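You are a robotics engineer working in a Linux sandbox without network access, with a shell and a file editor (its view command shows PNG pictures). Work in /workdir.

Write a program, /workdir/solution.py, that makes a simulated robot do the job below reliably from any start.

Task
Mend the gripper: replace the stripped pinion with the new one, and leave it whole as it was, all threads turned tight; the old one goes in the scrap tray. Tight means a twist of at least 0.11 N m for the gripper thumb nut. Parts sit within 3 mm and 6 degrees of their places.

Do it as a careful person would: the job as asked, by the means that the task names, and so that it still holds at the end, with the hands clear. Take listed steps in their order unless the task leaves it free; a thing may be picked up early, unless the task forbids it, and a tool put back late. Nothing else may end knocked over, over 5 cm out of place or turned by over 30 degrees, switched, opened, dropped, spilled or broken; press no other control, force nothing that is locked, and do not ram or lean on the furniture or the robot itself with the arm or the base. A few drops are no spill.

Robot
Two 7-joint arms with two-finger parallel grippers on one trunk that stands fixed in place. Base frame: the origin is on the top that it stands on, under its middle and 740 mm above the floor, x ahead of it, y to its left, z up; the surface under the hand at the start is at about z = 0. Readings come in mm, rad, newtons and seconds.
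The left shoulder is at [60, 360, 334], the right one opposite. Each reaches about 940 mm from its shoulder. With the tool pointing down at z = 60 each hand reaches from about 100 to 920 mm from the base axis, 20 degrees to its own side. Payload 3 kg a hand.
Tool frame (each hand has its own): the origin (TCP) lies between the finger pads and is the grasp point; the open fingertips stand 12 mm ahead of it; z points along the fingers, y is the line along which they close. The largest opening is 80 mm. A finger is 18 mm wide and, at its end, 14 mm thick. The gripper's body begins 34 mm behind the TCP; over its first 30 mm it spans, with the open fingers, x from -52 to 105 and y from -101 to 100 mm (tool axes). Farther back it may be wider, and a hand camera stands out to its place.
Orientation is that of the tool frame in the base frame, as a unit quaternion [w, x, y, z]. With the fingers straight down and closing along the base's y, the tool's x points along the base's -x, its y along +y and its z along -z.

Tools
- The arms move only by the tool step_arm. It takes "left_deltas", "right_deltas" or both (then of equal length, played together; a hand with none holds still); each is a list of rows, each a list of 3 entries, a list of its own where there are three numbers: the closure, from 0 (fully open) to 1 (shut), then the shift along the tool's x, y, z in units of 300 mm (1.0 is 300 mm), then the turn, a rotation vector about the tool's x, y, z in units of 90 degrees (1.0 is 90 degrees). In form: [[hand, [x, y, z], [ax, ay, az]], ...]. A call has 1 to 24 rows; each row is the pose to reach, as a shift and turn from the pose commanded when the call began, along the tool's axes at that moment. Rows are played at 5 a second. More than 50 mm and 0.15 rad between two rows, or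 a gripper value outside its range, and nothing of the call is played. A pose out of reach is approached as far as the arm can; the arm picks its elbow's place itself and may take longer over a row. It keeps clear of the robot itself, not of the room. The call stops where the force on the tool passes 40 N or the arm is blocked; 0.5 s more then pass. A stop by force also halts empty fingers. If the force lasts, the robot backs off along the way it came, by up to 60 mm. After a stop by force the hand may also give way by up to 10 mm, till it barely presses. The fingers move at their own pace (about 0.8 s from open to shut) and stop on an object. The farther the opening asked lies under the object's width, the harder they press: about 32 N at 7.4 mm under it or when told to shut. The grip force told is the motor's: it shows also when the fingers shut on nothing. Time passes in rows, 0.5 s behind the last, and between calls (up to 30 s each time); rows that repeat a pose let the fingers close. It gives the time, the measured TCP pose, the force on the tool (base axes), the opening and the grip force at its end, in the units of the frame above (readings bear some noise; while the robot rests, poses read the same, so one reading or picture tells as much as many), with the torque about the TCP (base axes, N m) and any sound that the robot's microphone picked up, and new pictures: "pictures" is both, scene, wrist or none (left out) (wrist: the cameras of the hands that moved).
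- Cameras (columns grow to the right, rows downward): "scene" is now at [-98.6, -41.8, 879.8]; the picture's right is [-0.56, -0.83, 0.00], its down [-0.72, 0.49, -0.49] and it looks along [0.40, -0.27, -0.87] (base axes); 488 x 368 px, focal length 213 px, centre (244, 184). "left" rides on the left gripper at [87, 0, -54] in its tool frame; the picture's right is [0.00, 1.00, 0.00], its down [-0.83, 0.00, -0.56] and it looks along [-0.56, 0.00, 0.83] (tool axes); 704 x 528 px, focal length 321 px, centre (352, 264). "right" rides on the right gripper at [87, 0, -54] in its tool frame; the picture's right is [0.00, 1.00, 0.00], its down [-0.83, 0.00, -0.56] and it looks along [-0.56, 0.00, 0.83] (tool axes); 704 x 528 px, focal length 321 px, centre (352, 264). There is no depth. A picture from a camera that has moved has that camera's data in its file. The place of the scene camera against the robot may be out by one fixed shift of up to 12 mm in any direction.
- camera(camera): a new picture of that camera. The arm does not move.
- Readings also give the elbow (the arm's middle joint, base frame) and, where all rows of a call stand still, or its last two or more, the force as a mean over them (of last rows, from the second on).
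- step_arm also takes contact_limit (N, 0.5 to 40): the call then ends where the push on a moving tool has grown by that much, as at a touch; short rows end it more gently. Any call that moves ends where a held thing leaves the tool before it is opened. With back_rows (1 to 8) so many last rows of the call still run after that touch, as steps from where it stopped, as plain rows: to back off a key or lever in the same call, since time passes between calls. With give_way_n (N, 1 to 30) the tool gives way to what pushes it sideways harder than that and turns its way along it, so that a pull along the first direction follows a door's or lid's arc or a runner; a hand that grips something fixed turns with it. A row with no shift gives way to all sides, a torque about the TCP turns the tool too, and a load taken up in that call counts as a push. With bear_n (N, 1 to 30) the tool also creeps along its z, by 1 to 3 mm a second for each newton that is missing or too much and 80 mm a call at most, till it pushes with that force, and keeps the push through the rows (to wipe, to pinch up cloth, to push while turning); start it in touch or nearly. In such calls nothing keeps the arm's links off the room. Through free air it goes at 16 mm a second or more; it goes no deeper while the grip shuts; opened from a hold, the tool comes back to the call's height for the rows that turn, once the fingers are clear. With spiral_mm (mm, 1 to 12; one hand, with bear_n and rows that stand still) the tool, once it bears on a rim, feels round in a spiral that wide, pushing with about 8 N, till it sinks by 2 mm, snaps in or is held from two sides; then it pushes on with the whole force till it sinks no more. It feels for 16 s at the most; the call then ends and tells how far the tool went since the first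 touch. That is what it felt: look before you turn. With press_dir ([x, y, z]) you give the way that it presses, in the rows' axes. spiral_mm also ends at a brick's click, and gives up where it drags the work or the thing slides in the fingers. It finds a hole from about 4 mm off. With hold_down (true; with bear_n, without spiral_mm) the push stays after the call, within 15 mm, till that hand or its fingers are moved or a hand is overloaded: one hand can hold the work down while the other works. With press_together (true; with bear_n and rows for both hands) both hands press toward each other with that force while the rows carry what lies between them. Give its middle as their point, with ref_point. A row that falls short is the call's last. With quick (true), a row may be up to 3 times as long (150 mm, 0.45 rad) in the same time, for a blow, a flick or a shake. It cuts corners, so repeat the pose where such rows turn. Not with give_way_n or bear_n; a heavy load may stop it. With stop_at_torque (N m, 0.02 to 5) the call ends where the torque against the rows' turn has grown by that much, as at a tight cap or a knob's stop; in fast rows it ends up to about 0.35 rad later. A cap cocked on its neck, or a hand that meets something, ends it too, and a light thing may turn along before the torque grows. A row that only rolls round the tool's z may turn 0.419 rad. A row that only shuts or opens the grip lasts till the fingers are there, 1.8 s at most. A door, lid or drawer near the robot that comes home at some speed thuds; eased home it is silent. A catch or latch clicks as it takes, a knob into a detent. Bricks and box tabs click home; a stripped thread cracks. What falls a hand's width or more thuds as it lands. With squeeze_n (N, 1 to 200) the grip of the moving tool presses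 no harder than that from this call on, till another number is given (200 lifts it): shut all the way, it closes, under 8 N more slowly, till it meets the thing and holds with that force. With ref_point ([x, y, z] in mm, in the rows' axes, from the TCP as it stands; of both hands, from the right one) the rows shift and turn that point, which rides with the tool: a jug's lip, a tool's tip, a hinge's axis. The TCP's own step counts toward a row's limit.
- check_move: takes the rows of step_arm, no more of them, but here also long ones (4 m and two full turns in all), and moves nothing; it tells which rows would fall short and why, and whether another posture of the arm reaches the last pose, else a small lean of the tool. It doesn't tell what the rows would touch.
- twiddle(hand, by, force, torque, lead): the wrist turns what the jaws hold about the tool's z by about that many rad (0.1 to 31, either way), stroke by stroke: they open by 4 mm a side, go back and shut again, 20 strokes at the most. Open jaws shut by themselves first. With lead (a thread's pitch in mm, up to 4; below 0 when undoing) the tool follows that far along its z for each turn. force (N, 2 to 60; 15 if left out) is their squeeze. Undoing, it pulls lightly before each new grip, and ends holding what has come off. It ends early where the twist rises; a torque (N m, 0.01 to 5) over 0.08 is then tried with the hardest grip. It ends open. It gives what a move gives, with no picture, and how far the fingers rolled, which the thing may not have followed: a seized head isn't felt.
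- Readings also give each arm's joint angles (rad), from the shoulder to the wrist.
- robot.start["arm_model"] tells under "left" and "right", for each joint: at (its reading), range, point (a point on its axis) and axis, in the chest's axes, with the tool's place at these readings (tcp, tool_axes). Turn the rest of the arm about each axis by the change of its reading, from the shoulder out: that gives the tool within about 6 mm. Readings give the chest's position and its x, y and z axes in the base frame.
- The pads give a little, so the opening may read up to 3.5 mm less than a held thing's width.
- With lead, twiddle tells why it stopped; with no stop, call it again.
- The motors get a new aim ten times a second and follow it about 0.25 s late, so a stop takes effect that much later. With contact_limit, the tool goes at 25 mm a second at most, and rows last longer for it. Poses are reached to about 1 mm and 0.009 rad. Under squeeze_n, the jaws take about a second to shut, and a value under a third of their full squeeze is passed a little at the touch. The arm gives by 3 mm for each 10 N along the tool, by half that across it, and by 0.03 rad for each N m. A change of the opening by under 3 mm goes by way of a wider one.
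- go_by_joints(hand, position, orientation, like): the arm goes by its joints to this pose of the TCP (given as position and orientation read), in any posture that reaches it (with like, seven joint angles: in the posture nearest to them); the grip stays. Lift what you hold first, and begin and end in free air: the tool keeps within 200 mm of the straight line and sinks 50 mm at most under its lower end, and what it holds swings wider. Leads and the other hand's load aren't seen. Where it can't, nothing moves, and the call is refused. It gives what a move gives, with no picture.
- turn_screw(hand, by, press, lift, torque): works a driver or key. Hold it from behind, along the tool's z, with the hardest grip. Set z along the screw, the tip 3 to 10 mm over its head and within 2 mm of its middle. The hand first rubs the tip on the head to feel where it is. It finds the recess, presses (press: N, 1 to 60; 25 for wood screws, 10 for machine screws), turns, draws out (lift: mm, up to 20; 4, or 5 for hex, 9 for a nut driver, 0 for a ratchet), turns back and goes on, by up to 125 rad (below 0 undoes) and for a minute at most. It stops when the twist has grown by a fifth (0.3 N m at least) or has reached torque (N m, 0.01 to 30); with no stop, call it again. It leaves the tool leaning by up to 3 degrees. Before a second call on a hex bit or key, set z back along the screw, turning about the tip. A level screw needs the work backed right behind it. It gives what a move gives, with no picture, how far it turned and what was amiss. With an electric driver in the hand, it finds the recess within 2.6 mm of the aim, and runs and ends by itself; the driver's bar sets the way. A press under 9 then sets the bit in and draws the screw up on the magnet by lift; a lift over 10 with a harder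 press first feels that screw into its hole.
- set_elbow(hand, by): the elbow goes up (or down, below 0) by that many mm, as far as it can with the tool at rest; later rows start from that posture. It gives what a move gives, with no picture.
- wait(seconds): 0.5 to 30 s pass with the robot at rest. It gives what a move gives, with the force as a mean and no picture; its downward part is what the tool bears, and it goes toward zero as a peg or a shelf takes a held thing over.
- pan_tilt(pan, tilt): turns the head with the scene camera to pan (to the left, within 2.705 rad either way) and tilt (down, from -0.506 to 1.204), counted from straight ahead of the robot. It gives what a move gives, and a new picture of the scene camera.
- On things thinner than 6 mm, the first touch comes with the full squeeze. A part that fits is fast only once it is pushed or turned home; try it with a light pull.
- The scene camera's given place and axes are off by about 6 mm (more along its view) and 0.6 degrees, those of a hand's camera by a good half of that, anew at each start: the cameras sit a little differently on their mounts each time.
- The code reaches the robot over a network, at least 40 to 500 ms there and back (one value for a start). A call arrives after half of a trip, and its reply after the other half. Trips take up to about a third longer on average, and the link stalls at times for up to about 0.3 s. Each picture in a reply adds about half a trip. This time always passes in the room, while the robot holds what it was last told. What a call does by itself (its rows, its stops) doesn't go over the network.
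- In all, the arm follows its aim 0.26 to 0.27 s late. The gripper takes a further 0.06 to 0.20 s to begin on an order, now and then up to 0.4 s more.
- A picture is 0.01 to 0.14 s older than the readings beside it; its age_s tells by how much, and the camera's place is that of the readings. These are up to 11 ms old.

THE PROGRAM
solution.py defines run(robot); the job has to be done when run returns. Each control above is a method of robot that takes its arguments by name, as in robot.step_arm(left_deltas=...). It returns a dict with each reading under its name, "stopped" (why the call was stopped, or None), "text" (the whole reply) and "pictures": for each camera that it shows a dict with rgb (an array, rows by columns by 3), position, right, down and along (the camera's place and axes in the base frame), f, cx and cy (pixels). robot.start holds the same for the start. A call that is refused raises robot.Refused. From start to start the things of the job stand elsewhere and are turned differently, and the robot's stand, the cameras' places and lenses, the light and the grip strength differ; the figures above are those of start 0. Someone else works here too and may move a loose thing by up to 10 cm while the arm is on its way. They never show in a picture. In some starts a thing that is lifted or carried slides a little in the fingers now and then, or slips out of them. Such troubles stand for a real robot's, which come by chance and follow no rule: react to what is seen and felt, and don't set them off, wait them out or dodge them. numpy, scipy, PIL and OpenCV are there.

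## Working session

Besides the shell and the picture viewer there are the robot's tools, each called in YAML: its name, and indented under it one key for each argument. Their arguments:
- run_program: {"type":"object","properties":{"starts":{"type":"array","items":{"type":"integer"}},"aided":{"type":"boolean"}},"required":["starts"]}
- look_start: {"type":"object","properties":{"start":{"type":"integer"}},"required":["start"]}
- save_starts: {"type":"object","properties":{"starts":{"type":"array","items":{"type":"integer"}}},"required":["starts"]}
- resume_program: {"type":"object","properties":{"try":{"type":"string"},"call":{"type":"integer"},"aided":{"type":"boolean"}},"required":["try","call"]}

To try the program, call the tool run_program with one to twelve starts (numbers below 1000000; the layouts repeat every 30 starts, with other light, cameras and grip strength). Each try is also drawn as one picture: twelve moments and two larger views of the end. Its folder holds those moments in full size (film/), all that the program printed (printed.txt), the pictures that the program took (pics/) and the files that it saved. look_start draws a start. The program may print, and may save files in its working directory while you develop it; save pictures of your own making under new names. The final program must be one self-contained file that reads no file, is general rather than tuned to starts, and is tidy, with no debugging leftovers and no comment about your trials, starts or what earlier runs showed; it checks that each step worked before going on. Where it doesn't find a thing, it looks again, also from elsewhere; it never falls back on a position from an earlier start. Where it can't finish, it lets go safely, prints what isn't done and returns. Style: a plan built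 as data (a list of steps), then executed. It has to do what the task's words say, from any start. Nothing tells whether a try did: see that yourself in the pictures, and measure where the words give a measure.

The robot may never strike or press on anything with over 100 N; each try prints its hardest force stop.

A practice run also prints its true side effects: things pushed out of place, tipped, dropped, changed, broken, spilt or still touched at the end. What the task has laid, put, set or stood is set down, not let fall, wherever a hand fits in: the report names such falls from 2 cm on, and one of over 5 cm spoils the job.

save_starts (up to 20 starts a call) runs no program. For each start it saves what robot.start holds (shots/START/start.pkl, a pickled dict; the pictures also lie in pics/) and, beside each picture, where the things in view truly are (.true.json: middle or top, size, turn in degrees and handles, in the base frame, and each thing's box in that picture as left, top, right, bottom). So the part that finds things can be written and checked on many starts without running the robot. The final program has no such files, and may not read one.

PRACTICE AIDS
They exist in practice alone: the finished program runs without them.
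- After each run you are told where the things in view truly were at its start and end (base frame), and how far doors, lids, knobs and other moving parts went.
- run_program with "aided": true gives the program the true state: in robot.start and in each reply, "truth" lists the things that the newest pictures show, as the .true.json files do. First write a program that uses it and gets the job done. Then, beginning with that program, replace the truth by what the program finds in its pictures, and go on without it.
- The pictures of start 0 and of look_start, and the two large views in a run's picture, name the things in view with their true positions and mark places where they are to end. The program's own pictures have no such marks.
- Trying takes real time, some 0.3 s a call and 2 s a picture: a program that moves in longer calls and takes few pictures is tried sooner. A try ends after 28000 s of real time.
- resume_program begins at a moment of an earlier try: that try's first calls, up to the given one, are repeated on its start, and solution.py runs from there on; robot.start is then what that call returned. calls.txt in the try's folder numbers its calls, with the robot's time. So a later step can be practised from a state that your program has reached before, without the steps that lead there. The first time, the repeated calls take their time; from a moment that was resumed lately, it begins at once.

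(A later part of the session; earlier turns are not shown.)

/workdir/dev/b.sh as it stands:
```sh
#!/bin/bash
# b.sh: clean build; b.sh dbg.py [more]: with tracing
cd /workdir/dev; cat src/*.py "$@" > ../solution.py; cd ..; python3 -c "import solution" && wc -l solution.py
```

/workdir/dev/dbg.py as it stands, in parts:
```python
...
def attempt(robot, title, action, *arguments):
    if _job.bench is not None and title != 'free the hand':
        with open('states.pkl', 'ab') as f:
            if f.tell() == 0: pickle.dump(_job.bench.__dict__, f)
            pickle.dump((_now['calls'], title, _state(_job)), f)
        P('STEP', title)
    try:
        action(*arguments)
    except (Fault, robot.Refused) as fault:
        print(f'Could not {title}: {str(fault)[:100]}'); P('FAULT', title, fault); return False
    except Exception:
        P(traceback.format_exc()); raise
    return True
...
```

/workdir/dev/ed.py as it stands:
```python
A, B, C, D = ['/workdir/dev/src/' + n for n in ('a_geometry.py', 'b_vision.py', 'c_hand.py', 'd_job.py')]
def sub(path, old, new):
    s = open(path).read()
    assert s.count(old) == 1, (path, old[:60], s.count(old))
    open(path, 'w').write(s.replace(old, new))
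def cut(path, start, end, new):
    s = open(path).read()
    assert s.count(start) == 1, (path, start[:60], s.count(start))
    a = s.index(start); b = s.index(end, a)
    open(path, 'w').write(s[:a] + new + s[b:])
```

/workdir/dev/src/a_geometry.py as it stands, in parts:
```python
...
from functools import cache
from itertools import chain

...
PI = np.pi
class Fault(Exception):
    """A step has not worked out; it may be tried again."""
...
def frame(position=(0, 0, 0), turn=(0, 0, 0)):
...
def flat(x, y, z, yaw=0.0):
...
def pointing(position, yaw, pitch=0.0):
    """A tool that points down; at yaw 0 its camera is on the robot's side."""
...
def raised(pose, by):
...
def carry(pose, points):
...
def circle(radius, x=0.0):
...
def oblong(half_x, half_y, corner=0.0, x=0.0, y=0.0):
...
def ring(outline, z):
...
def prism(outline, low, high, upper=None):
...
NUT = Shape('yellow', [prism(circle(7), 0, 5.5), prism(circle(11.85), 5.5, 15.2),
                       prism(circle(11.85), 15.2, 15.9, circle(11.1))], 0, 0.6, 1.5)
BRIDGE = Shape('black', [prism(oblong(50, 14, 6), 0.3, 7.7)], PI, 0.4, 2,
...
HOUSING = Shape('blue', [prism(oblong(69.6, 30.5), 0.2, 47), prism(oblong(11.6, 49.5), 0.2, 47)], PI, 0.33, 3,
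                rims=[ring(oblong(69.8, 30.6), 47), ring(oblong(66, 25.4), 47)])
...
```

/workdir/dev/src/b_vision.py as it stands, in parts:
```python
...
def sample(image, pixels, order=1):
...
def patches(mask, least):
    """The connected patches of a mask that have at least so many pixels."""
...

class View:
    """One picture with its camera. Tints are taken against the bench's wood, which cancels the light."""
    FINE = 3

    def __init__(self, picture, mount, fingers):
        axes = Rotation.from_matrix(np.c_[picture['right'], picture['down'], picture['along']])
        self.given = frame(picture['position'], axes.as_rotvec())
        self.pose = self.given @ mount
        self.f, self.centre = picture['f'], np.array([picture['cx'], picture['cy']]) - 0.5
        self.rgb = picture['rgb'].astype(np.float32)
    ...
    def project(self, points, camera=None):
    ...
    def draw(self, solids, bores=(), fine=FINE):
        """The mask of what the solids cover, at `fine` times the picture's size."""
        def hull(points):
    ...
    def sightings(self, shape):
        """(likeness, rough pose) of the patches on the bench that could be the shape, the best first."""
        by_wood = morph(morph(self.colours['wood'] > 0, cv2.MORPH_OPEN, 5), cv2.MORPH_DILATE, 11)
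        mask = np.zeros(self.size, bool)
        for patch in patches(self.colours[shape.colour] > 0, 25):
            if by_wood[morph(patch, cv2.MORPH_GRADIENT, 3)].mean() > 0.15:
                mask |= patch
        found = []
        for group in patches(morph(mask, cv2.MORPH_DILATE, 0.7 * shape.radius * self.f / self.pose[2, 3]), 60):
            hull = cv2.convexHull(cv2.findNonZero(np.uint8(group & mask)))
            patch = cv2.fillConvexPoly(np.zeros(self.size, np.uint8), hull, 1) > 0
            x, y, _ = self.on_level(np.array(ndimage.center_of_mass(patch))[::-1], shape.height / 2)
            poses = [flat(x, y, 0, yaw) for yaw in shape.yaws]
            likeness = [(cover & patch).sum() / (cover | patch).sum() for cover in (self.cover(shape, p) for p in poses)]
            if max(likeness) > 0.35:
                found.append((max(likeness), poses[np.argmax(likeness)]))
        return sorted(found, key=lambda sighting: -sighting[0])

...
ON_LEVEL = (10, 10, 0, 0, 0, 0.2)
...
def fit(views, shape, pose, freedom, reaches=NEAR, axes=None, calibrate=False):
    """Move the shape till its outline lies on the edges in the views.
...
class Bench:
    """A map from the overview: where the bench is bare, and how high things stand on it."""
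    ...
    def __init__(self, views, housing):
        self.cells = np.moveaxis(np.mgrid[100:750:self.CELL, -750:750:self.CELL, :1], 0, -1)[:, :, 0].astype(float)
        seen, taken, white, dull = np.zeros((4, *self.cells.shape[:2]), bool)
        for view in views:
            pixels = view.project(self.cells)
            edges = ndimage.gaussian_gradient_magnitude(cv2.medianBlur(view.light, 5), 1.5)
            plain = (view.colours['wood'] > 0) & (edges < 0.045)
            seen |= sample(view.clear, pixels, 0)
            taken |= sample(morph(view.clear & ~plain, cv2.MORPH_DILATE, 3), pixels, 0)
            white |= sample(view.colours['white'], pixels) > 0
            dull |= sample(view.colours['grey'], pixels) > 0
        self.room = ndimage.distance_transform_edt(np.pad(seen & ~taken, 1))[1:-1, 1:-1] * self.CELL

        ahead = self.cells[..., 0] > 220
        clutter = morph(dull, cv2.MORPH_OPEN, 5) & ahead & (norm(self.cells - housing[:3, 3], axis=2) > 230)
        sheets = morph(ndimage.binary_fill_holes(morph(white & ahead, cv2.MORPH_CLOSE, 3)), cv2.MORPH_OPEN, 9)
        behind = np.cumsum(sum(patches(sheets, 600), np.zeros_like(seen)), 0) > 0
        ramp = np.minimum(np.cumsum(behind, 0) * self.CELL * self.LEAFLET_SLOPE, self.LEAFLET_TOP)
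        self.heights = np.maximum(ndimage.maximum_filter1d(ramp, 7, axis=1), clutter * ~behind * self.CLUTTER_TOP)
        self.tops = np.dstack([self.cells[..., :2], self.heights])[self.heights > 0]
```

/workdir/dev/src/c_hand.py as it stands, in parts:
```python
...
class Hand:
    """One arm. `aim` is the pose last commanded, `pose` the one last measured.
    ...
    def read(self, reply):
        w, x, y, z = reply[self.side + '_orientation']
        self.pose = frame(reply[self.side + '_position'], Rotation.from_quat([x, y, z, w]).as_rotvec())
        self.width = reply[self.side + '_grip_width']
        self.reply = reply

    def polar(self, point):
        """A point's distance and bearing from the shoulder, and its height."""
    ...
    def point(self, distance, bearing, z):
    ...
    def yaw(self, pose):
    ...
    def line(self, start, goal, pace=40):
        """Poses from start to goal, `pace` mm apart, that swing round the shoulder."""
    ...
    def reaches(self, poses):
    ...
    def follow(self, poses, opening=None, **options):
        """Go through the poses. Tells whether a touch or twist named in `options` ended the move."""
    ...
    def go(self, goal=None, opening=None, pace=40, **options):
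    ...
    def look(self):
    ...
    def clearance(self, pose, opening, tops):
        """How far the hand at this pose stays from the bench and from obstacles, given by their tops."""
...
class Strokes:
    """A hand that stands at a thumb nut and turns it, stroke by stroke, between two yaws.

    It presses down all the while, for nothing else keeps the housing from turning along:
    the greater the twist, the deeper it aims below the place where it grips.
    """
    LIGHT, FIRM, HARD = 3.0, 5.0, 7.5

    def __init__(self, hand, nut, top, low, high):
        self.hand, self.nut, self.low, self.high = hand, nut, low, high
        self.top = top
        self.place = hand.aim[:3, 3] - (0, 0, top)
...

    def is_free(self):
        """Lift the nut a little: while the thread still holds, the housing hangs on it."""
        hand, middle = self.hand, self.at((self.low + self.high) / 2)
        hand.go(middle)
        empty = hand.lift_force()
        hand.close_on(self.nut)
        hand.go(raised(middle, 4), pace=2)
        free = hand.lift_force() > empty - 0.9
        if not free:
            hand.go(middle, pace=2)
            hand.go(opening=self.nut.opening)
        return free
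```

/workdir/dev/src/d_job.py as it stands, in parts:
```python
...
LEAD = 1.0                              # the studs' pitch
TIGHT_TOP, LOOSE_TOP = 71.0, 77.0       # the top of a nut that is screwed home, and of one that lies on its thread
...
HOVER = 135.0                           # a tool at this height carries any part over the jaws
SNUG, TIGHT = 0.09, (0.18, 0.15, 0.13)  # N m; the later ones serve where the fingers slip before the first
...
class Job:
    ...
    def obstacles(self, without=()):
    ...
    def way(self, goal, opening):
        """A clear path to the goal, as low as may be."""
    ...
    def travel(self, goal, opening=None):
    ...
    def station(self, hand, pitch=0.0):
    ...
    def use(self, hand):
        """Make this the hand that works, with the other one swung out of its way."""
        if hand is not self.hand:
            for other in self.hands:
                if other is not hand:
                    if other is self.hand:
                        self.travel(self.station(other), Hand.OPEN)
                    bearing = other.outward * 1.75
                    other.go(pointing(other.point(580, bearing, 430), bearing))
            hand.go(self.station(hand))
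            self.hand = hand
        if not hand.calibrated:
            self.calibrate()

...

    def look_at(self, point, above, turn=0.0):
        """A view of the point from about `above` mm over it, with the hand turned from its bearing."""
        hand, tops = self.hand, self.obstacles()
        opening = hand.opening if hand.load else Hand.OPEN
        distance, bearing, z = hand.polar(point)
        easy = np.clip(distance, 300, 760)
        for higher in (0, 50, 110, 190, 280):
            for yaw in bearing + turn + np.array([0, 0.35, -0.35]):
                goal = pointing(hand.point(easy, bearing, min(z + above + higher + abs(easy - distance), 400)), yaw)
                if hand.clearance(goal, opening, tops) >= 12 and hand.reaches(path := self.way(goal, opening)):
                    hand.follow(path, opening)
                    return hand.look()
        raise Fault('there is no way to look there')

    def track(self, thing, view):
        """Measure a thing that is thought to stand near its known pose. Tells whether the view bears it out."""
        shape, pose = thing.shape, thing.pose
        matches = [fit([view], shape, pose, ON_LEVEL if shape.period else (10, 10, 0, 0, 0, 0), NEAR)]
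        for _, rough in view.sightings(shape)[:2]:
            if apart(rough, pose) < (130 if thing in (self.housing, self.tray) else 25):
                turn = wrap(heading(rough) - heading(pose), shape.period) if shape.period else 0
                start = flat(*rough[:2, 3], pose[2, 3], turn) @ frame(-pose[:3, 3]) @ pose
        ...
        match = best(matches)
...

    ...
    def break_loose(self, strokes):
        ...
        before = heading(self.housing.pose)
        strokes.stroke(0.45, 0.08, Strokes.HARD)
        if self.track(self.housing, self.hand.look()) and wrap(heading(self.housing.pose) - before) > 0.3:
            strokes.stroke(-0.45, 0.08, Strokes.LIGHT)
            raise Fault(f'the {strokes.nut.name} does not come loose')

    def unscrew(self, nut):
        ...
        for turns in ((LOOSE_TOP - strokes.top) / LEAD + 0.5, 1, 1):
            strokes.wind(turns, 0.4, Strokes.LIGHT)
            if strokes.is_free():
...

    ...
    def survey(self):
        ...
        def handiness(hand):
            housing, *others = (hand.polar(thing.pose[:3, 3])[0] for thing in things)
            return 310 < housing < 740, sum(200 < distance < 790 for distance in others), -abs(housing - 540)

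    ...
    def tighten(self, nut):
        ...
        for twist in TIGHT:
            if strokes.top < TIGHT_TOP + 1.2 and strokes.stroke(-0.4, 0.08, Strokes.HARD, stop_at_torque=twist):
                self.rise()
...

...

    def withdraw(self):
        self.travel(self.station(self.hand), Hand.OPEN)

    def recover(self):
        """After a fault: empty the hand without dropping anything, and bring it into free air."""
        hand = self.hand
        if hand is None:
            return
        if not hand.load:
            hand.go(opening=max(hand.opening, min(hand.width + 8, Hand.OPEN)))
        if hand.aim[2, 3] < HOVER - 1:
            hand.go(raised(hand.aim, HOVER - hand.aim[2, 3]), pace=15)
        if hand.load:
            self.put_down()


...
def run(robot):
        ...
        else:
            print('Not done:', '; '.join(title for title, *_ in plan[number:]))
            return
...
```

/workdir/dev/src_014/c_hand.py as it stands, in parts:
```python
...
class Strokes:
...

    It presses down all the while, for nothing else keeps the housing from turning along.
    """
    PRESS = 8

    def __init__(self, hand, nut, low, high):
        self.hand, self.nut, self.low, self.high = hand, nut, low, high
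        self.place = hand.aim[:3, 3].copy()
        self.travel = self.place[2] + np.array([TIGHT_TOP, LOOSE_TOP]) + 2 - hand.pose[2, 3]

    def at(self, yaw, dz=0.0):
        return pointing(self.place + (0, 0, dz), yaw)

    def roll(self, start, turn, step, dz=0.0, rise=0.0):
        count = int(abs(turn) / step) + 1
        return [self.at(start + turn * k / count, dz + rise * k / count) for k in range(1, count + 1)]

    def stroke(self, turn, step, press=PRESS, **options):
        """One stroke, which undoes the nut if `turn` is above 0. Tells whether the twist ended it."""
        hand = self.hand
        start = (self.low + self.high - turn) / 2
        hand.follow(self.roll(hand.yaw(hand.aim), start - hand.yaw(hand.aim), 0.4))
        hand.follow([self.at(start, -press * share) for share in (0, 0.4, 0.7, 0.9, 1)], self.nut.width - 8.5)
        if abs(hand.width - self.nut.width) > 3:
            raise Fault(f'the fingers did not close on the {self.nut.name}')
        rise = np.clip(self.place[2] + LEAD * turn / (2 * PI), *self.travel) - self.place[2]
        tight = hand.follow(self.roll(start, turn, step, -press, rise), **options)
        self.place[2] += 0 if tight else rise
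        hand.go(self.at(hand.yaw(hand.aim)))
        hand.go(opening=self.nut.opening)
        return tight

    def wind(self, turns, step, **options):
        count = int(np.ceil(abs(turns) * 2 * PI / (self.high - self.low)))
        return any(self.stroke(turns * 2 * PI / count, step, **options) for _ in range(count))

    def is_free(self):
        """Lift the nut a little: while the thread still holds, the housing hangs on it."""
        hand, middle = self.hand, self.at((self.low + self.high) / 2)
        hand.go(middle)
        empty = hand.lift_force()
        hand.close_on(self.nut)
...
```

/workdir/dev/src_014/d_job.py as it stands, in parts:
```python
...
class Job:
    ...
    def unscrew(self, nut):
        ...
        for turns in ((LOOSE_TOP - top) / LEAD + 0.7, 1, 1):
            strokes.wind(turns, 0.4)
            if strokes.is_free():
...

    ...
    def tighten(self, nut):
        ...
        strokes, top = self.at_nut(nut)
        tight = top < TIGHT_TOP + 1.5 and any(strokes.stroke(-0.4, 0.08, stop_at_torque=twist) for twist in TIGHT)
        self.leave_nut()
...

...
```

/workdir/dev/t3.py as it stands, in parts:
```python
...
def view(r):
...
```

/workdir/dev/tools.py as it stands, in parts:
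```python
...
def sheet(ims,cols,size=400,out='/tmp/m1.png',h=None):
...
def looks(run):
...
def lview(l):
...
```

```bash
cd /workdir/dev; cp -r src src_017; cat > /tmp/e1.py <<'EOF'
from ed import *
# 1. press by force
cut(C, '''    It presses down all the while, for nothing else''', '''    def is_free(self):''', '''    It presses down all the while, for nothing else keeps the housing from turning along.
    `depth` is how far below its grip it has to aim for that; the arm's give differs with its posture.
    """
    PRESS = 18.0

    def __init__(self, hand, nut, top, low, high):
        self.hand, self.nut, self.low, self.high = hand, nut, low, high
        self.top, self.depth = top, 2.5
        self.place = hand.aim[:3, 3] - (0, 0, top)

    def at(self, yaw, dz=0.0):
        return pointing(self.place + (0, 0, self.top + dz), yaw)

    def roll(self, start, turn, step, dz=0.0, rise=0.0):
        count = int(abs(turn) / step) + 1
        return [self.at(start + turn * k / count, dz + rise * k / count) for k in range(1, count + 1)]

    def bear_down(self, yaw):
        hand = self.hand
        hand.follow([self.at(yaw, -self.depth * share) for share in (0, 0.4, 0.8, 1)], self.nut.width - 8.5)
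        if abs(hand.width - self.nut.width) > 3:
            raise Fault(f'the fingers did not close on the {self.nut.name}')
        while abs(lack := self.PRESS - hand.push) > 3.5 and 1.5 < self.depth + np.sign(lack) < 9:
            self.depth += np.clip(lack / 8, -1, 1)
            hand.go(self.at(yaw, -self.depth))
            if np.sign(self.PRESS - hand.push) != np.sign(lack):
                return

    def stroke(self, turn, step, **options):
        """One stroke, which undoes the nut if `turn` is above 0. Tells whether the twist ended it."""
        hand = self.hand
        start = (self.low + self.high - turn) / 2
        hand.follow(self.roll(hand.yaw(hand.aim), start - hand.yaw(hand.aim), 0.4))
        self.bear_down(start)
        rise = np.clip(self.top + LEAD * turn / (2 * PI), TIGHT_TOP, LOOSE_TOP) - self.top
        tight = hand.follow(self.roll(start, turn, step, -self.depth, rise), **options)
        self.top += 0 if tight else rise
        hand.go(self.at(hand.yaw(hand.aim)))
        hand.go(opening=self.nut.opening)
        return tight

    def wind(self, turns, step, **options):
        count = int(np.ceil(abs(turns) * 2 * PI / (self.high - self.low)))
        return any(self.stroke(turns * 2 * PI / count, step, **options) for _ in range(count))

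    def draw_up(self):
        """Run the nut down: briskly at first, and slowly where it may come snug. Tells whether it did."""
        brisk = max((self.top - TIGHT_TOP) / LEAD - 1.3, 0)
        self.wind(-brisk, 0.4, stop_at_torque=TIGHT[1])
        return self.wind(-3, 0.12, stop_at_torque=SNUG)

''')
sub(C, '''        self.width = reply[self.side + '_grip_width']
''', '''        self.width, self.push = reply[self.side + '_grip_width'], reply[self.side + '_wrist_force'][2]
''')
sub(D, 'strokes.stroke(0.45, 0.08, Strokes.HARD)', 'strokes.stroke(0.45, 0.08)')
sub(D, 'strokes.stroke(-0.45, 0.08, Strokes.LIGHT)', 'strokes.stroke(-0.45, 0.08)')
sub(D, 'strokes.wind(turns, 0.4, Strokes.LIGHT)', 'strokes.wind(turns, 0.4)')
sub(D, 'strokes.stroke(-0.4, 0.08, Strokes.HARD, stop_at_torque=twist)', 'strokes.stroke(-0.4, 0.08, stop_at_torque=twist)')
# 2. worker
sub(D, '''            return 310 < housing < 740, sum(200 < distance < 790 for distance in others), -abs(housing - 540)''',
 '''            return -max(abs(housing - 565), 155), sum(200 < distance < 790 for distance in others), -abs(housing - 540)''')
# 5. nut threshold
sub(A, "prism(circle(11.85), 15.2, 15.9, circle(11.1))], 0, 0.6, 1.5)", "prism(circle(11.85), 15.2, 15.9, circle(11.1))], 0, 0.42, 1.5)")
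EOF
python3 /tmp/e1.py
cat > /tmp/t13.py <<'EOF'
from tools import *
ims=[]
for r,n in (('017_start5',56),('017_start21',57),('017_start26',15)):
    l=looks(r)[n-1]; v=lview(l); h=fit([v],HOUSING,l['housing'],ON_LEVEL).pose
    for y in (40,-40):
        for p in ((6,y,71),(0,y+7,71),(-6,y,71)):
            px=v.project(carry(h,p)).round().astype(int); print(r,y,v.rgb[px[1],px[0]],'%.2f'%v.colours['yellow'][px[1],px[0]],end=' | ')
        print()
    w=v.colours['wood']>0.5; print('wood',np.median(v.rgb[w],0),np.percentile(v.rgb[w],95,axis=0))
EOF
cd /workdir/dev; PYTHONPATH=. python3 /tmp/t13.py
```

```text
Traceback (most recent call last):
  File "/tmp/e1.py", line 1, in <module>
    from ed import *
ModuleNotFoundError: No module named 'ed'
Traceback (most recent call last):
  File "/tmp/t13.py", line 1, in <module>
    from tools import *
  File "/workdir/dev/tools.py", line 3, in <module>
    for f in sorted(glob.glob('/workdir/dev/src/*.py')): exec(compile(open(f).read(),f,'exec'))
                                                         ~~~~^^^^^^^^^^^^^^^^^^^^^^^^^^^^^^^^^^
  File "/workdir/dev/src/a_geometry.py", line 10, in <module>
    import cv2
ModuleNotFoundError: No module named 'cv2'
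```

```bash
cd /workdir/dev; cat > run.sh <<'EOF'
#!/bin/bash
cd /workdir/dev; PYTHONPATH=$PYTHONPATH:/workdir/dev python3 "$@"
EOF
chmod +x run.sh; cat > /tmp/e2.py <<'EOF'
from ed import *
sub(B, '''            white |= sample(view.colours['white'], pixels) > 0
''', '''            beside = view.draw([carry(housing, prism(circle(75), 0, 110))], fine=1) == 0
            white |= sample(view.colours['white'] * beside, pixels) > 0
''')
sub(B, '''        behind = np.cumsum(sum(patches(sheets, 600), np.zeros_like(seen)), 0) > 0
''', '''        behind = np.cumsum(sum(map(filled, patches(sheets, 600)), np.zeros_like(seen)), 0) > 0
''')
sub(B, '''class View:
''', '''def filled(mask):
    """A mask's convex hull."""
    return cv2.fillConvexPoly(np.zeros(mask.shape, np.uint8), cv2.convexHull(cv2.findNonZero(np.uint8(mask))), 1) > 0


class View:
''')
sub(B, '''            hull = cv2.convexHull(cv2.findNonZero(np.uint8(group & mask)))
            patch = cv2.fillConvexPoly(np.zeros(self.size, np.uint8), hull, 1) > 0
''', '''            patch = filled(group & mask)
''')
EOF
./run.sh /tmp/e2.py
cat > t14.py <<'EOF'
from tools import *
import sys
ims=[]
for d in sorted(glob.glob('/workdir/runs/017_*'))+sorted(glob.glob('/workdir/runs/014_*')):
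    r=d.split('/')[-1]
    L=looks(r); tr={t['name']:t for l in L[:12] for t in l['truth']}
    views=[lview(l) for l in L if l['housing'] is None]
    H=next(l['housing'] for l in L if l['housing'] is not None)
    b=Bench(views,H).__dict__
    im=np.dstack([np.clip(b['heights']*1.5,0,255),np.clip(b['room']*2,0,120),np.zeros_like(b['room'])]).astype(np.uint8)
    im=cv2.resize(im,None,fx=2,fy=2,interpolation=cv2.INTER_NEAREST)
    px=lambda p:(int((p[1]+750)/5*2+1),int((p[0]-100)/5*2+1))
    for t in [t for t in tr.values() if 'centre' in t]:
        P=carry(flat(*t['centre'],np.radians(t['yaw'])),ring(oblong(t['size'][0]/2,t['size'][1]/2),0))
        cv2.polylines(im,[np.int32([px(p) for p in P])],True,(255,255,255),1)
    im=np.ascontiguousarray(im[::-1,::-1]); cv2.putText(im,r,(5,250),0,.6,(255,255,0),1); ims.append(im)
sheet(ims,3,600,h=260)
EOF
./run.sh t14.py && echo ok
```

```text
ok
```

View /tmp/m1.png

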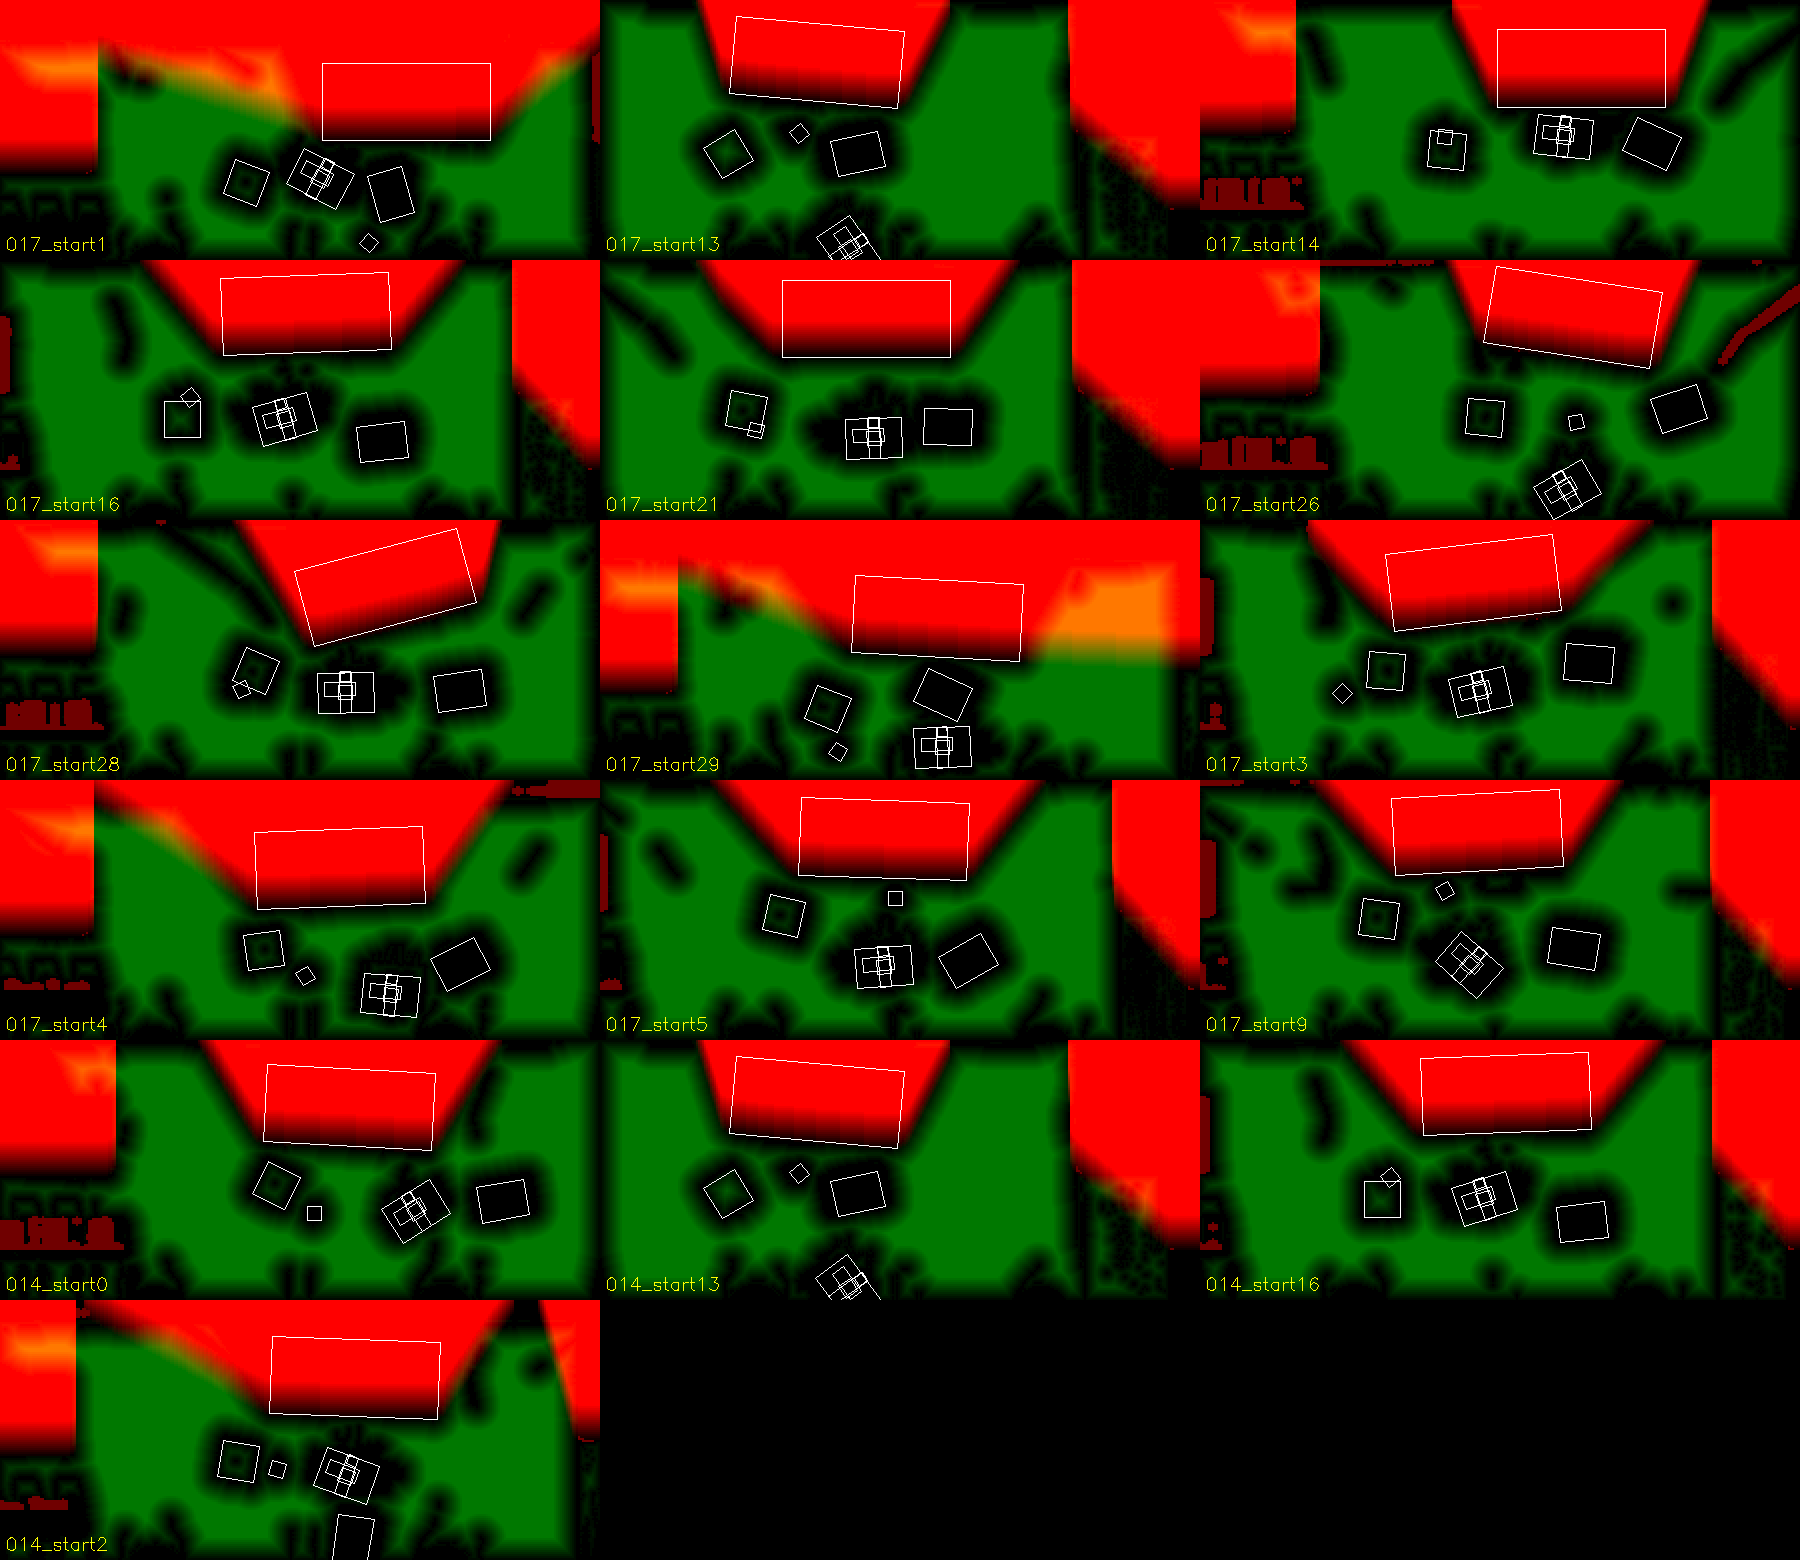

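```bash
cd /workdir/dev; cat > /tmp/e3.py <<'EOF'
from ed import *
sub(B, '''        behind = np.cumsum(sum(map(filled, patches(sheets, 600)), np.zeros_like(seen)), 0) > 0
''', '''        behind = np.cumsum(sum(patches(sheets, 600), np.zeros_like(seen)), 0) > 0
        behind = ndimage.grey_closing(behind, size=(1, 31))
''')
sub(B, '''def filled(mask):
    """A mask's convex hull."""
    return cv2.fillConvexPoly(np.zeros(mask.shape, np.uint8), cv2.convexHull(cv2.findNonZero(np.uint8(mask))), 1) > 0


''', '')
sub(B, '''            patch = filled(group & mask)
''', '''            hull = cv2.convexHull(cv2.findNonZero(np.uint8(group & mask)))
            patch = cv2.fillConvexPoly(np.zeros(self.size, np.uint8), hull, 1) > 0
''')
EOF
./run.sh /tmp/e3.py; sed -i 's/sheet(ims,3,600,h=260)/sheet(ims,4,400,h=175)/' t14.py; ./run.sh t14.py && echo ok
cat > /workdir/solution.py <<'EOF'
def run(robot):
    for pan in (-2.0, 2.0):
        robot.pan_tilt(pan=pan, tilt=0.45)
EOF
```

```text
ok
```

run_program:
  starts: [4,13,26,17]
  aided: true

```text
start 4: the simulator could not run this start; take another

start 13: the simulator could not run this start; take another

start 26: the simulator could not run this start; take another

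start 17: the simulator could not run this start; take another
```

run_program:
  starts: [34]
  aided: true

```text
start 34: the program ran to its end; ended at 6 s after 2 calls; force stops 0; side effects: none; picture: runs/021_start34/film.png
truly, at the start (base frame, mm): gripper housing middle [209.0, -229.0, 33.0], turned -95.0 degrees; gripper jaw middle [200.0, -242.0, 65.0], turned -95.0 degrees; gripper jaw middle [218.0, -216.0, 65.0], turned 85.0 degrees; pinion middle [258.0, -16.0, 12.0], turned 122.0 degrees; bearing bridge middle [209.0, -229.0, 51.0], turned -95.0 degrees; gripper thumb nut middle [169.0, -226.0, 63.0], turned -95.0 degrees; gripper thumb nut middle [249.0, -232.0, 63.0], turned -95.0 degrees; grip scrap tray top [286.0, -404.0, 4.0], turned -62.0 degrees; gripper leaflet middle [527.0, -102.0, 133.0], turned -88.0 degrees; pinion board middle [321.0, 88.0, 7.0], turned -82.0 degrees; scrap tray middle [286.0, -404.0, 12.0], turned -62.0 degrees
truly, at the end (base frame, mm): gripper housing middle [209.0, -229.0, 33.0], turned -95.0 degrees; bearing bridge middle [209.0, -229.0, 51.0], turned -95.0 degrees; gripper thumb nut middle [249.0, -232.0, 63.0], turned -95.0 degrees; grip scrap tray top [286.0, -404.0, 4.0], turned -62.0 degrees; gripper leaflet middle [527.0, -102.0, 133.0], turned -88.0 degrees; scrap tray middle [286.0, -404.0, 12.0], turned -62.0 degrees
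```

```bash
ls -la /workdir/runs | tail -8; cat /workdir/solution.py
```

```text
drwxr-xr-x  4 agent agent 4096 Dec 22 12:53 017_start29
drwxr-xr-x  4 agent agent 4096 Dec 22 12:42 017_start3
drwxr-xr-x  4 agent agent 4096 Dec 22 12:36 017_start4
drwxr-xr-x  4 agent agent 4096 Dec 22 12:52 017_start5
drwxr-xr-x  4 agent agent 4096 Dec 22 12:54 017_start9
drwxr-xr-x  3 agent agent 4096 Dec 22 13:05 018_start28
drwxr-xr-x  4 agent agent 4096 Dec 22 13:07 019_start4
drwxr-xr-x  4 agent agent 4096 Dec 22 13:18 021_start34
def run(robot):
    for pan in (-2.0, 2.0):
        robot.pan_tilt(pan=pan, tilt=0.45)
```

```bash
cd /workdir; ls runs/021_start34/pics; python3 -c "
import cv2,glob,numpy as np
m=cv2.imread('/tmp/m1.png')
a=np.hstack([cv2.imread(f) for f in sorted(glob.glob('runs/021_start34/pics/*scene.png'))[-2:]])
a=cv2.resize(a,None,fx=1600/a.shape[1],fy=1600/a.shape[1])
cv2.imwrite('/tmp/m2.png',np.vstack([m,a[:,:m.shape[1]]]))
"
```

```text
000_left.json
000_left.png
000_right.json
000_right.png
000_scene.json
000_scene.png
001_scene.json
001_scene.png
002_scene.json
002_scene.png
```

View /tmp/m2.png

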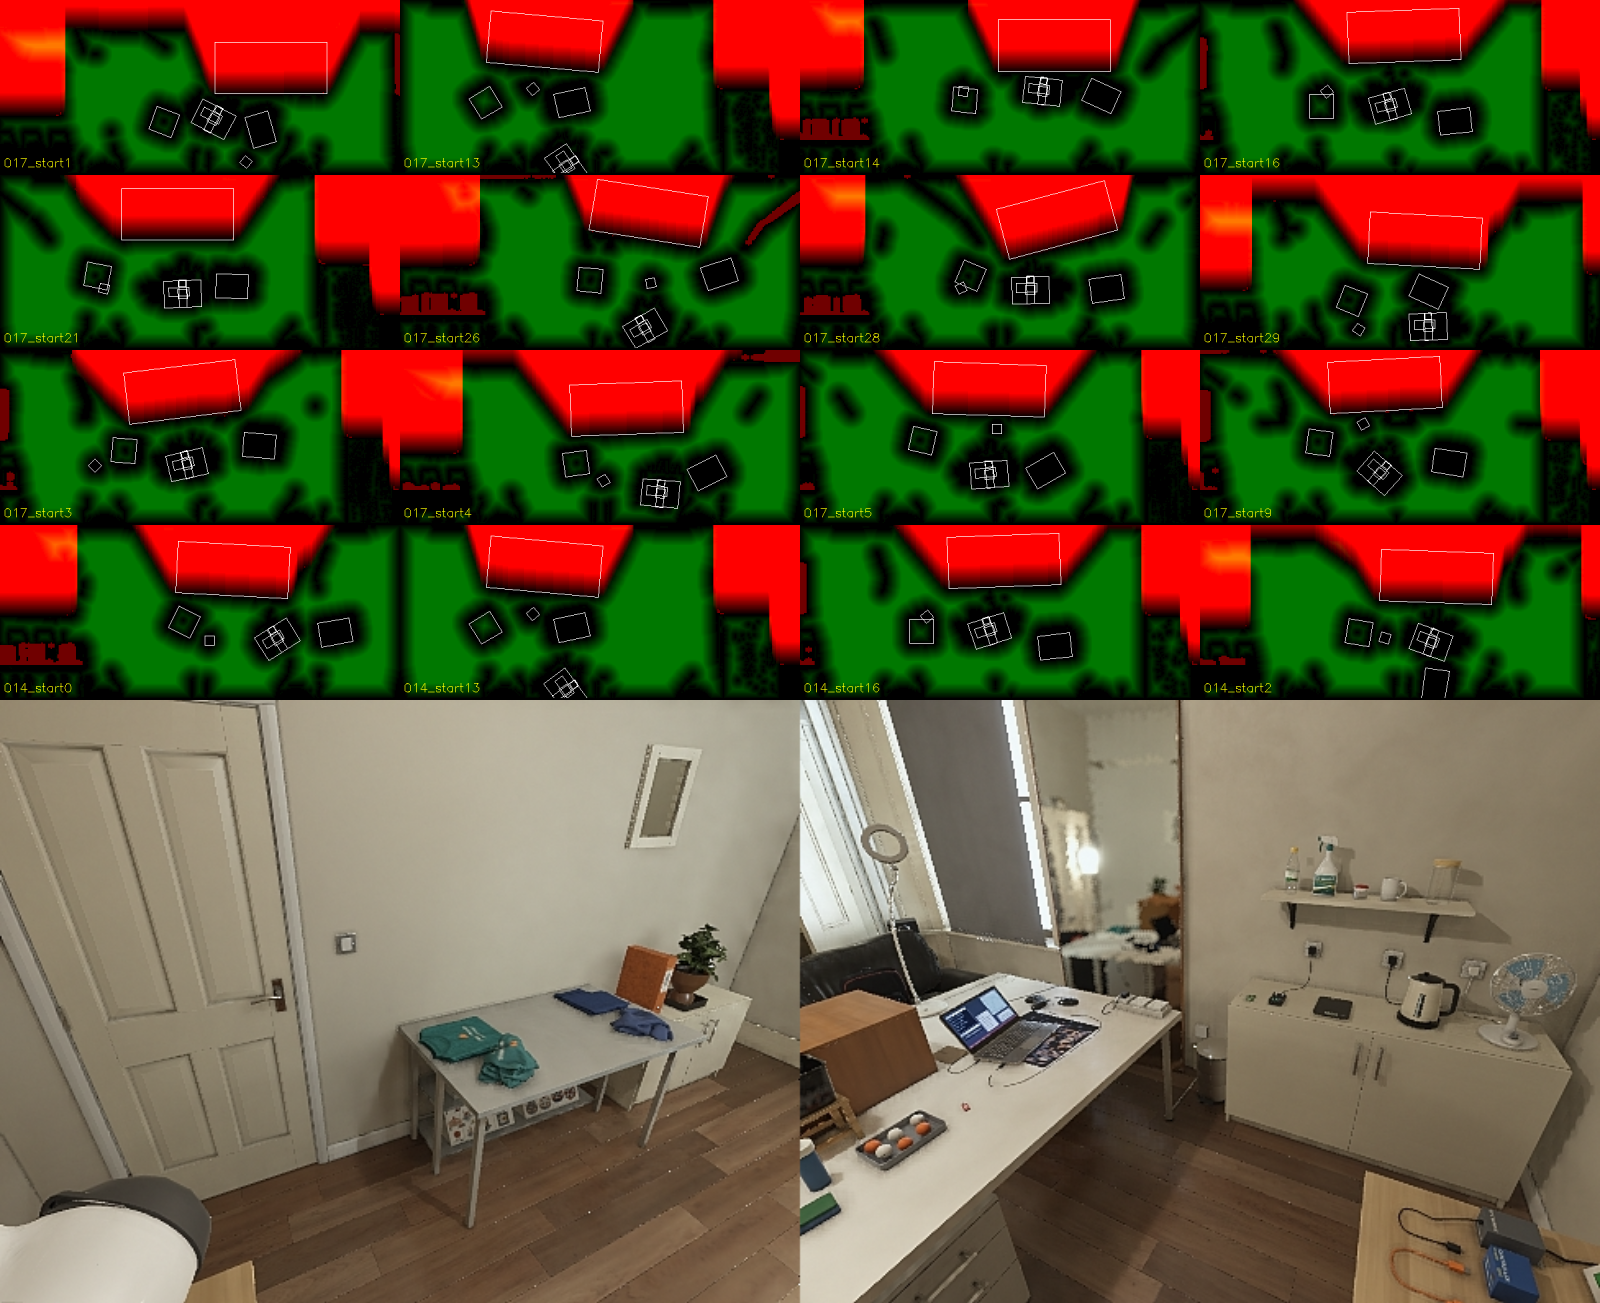

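```bash
cd /workdir/dev; cat > /tmp/e4.py <<'EOF'
from ed import *
sub(D, '''                    bearing = other.outward * 1.75
                    other.go(pointing(other.point(580, bearing, 430), bearing))
''', '''                    bearing = other.outward * 2.1
                    other.go(pointing(other.point(700, bearing, 430), bearing))
''')
cut(D, '''    def look_at(self''', '''    def track(self''', '''    def look_at(self, point, above, turn=0.0):
        """A view of the point from about `above` mm over it, with the hand turned from its bearing."""
        hand, tops = self.hand, self.obstacles()
        opening = hand.opening if hand.load else Hand.OPEN
        distance, bearing, z = hand.polar(point)
        for back, higher, slant in product((0, 70, 150), (0, 50, 110, 190, 280), (0, 0.35, -0.35)):
            easy = np.clip(distance - back, 300, 760)
            height = min(z + above + higher + abs(easy - distance), 400)
            goal = pointing(hand.point(easy, bearing, height), bearing + turn + slant)
            if hand.clearance(goal, opening, tops) >= 12 and hand.reaches(path := self.way(goal, opening)):
                hand.follow(path, opening)
                return hand.look()
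        raise Fault('there is no way to look there')

''')
sub(A, 'from itertools import chain', 'from itertools import chain, product')
sub(D, '''    def recover(self):
        """After a fault: empty the hand without dropping anything, and bring it into free air."""
        hand = self.hand
        if hand is None:
            return
        if not hand.load:
            hand.go(opening=max(hand.opening, min(hand.width + 8, Hand.OPEN)))
        if hand.aim[2, 3] < HOVER - 1:
            hand.go(raised(hand.aim, HOVER - hand.aim[2, 3]), pace=15)
''', '''    def recover(self):
        """After a fault: empty the hand without dropping anything, and bring it into free air."""
        hand = self.hand
        if hand is None:
            return
        if not hand.load:
            hand.go(opening=max(hand.opening, min(hand.width + 8, Hand.OPEN)))
        if hand.aim[2, 3] < HOVER - 1:
            ways = [hand.line(hand.aim, raised(hand.aim, HOVER - hand.aim[2, 3]) @ frame(turn=lean), 15)
                    for lean in np.vstack([np.zeros(3), 0.2 * np.eye(3), -0.2 * np.eye(3)])]
            hand.follow(next(filter(hand.reaches, ways), ways[0]))
''')
sub(D, '''    except (Fault, robot.Refused) as fault:''', '''    except (Fault, ValueError, robot.Refused) as fault:''')
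sub(D, '''            print('Not done:',''', '''            attempt(robot, *plan[-1])
            print('Not done:',''')
sub(D, '''    def withdraw(self):
        self.travel(self.station(self.hand), Hand.OPEN)
''', '''    def withdraw(self):
        if self.hand is not None and not self.hand.load:
            self.travel(self.station(self.hand), Hand.OPEN)
''')
EOF
./run.sh /tmp/e4.py; ./b.sh dbg.py; grep -B4 -A16 "slipped" /workdir/runs/017_start26/out.txt | tail -24 | cut -c1-170
```

```text
1453 solution.py
 736.6 c457    track scrap tray . -> True q0.43 #41 (377.3 -450.4 0.0 y109.0 t0) err[ 2.3  0.6 -0. ] y0 T0 
 741.9 c459       ! {'contact_limit': 2.5} row 6 (right hand): the force on the tool changed b [376.8, -449.8, 30.5] yaw -0.18 F [0.8, -0.1, 1.3] w 15.1
--
 838.9 c509   install bearing bridge
 838.9 c509    fetch bearing bridge
 838.9 c509     pick_up bearing bridge
 843.6 c512      track bearing bridge . -> True q0.83 #50 (370.7 -105.4 0.0 y-135.4 t0) err[-0.3 -0.4 -0.2] y-0 T0 
 862.3 c526   FAULT put on the bearing bridge the bearing bridge slipped out of the fingers
 862.3 c526   recover 
 865.5 c528   STEP put on the bearing bridge
 865.5 c528   install bearing bridge
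 865.5 c528    fetch bearing bridge
 865.5 c528     pick_up bearing bridge
 865.5 c528      find bearing bridge .
 882.0 c537       examine bearing bridge -> True q0.80 #53 (369.1 -106.9 0.0 y44.9 t0) err[ 0.1  0.1 -0.2] y-0 T0
 886.2 c540      track bearing bridge . -> True q0.85 #54 (368.9 -106.9 0.0 y44.8 t0) err[-0.1  0.1 -0.2] y-0 T0 
 900.1 c550      lift bearing bridge (368.9 -106.9 0.0 y44.8 t0) -> None w27.1 f23 hold[27.7  0.  15.3] tool(350.3 -126.1 66.5 y-135.0 t0)
 900.1 c550    put_in bearing bridge
 904.9 c553     track gripper housing . -> True q0.57 #55 (172.5 -172.4 0.0 y129.4 t0) err[-0.5 -0.4 -0. ] y0 T0 jaws[-12.2, 12.1]
 904.9 c553     check_hold . -> None q0.66 #55 hold[27.3 -0.  15.9] err[-0.6 -0.8 -0.7] y0 T0
 914.5 c560        ! {'contact_limit': 3} row 4 (left hand): the force on the tool changed by [151.0, -190.9, 81.3] yaw -2.46 F [0.3, 0.0, -0.8] w 27.1
 920.2 c561        ! {'bear_n': 4}  [151.7, -189.3, 61.7] yaw -2.45 F [-0.3, 0.0, 5.2] w 27.1
 923.8 c563     let_go  -> None 
 927.4 c566    track gripper housing . -> True q0.70 #56 (173.2 -171.8 0.0 y129.5 t0) err[-0.8  0.2 -0. ] y0 T0 jaws[-12.1, 12.2]
```

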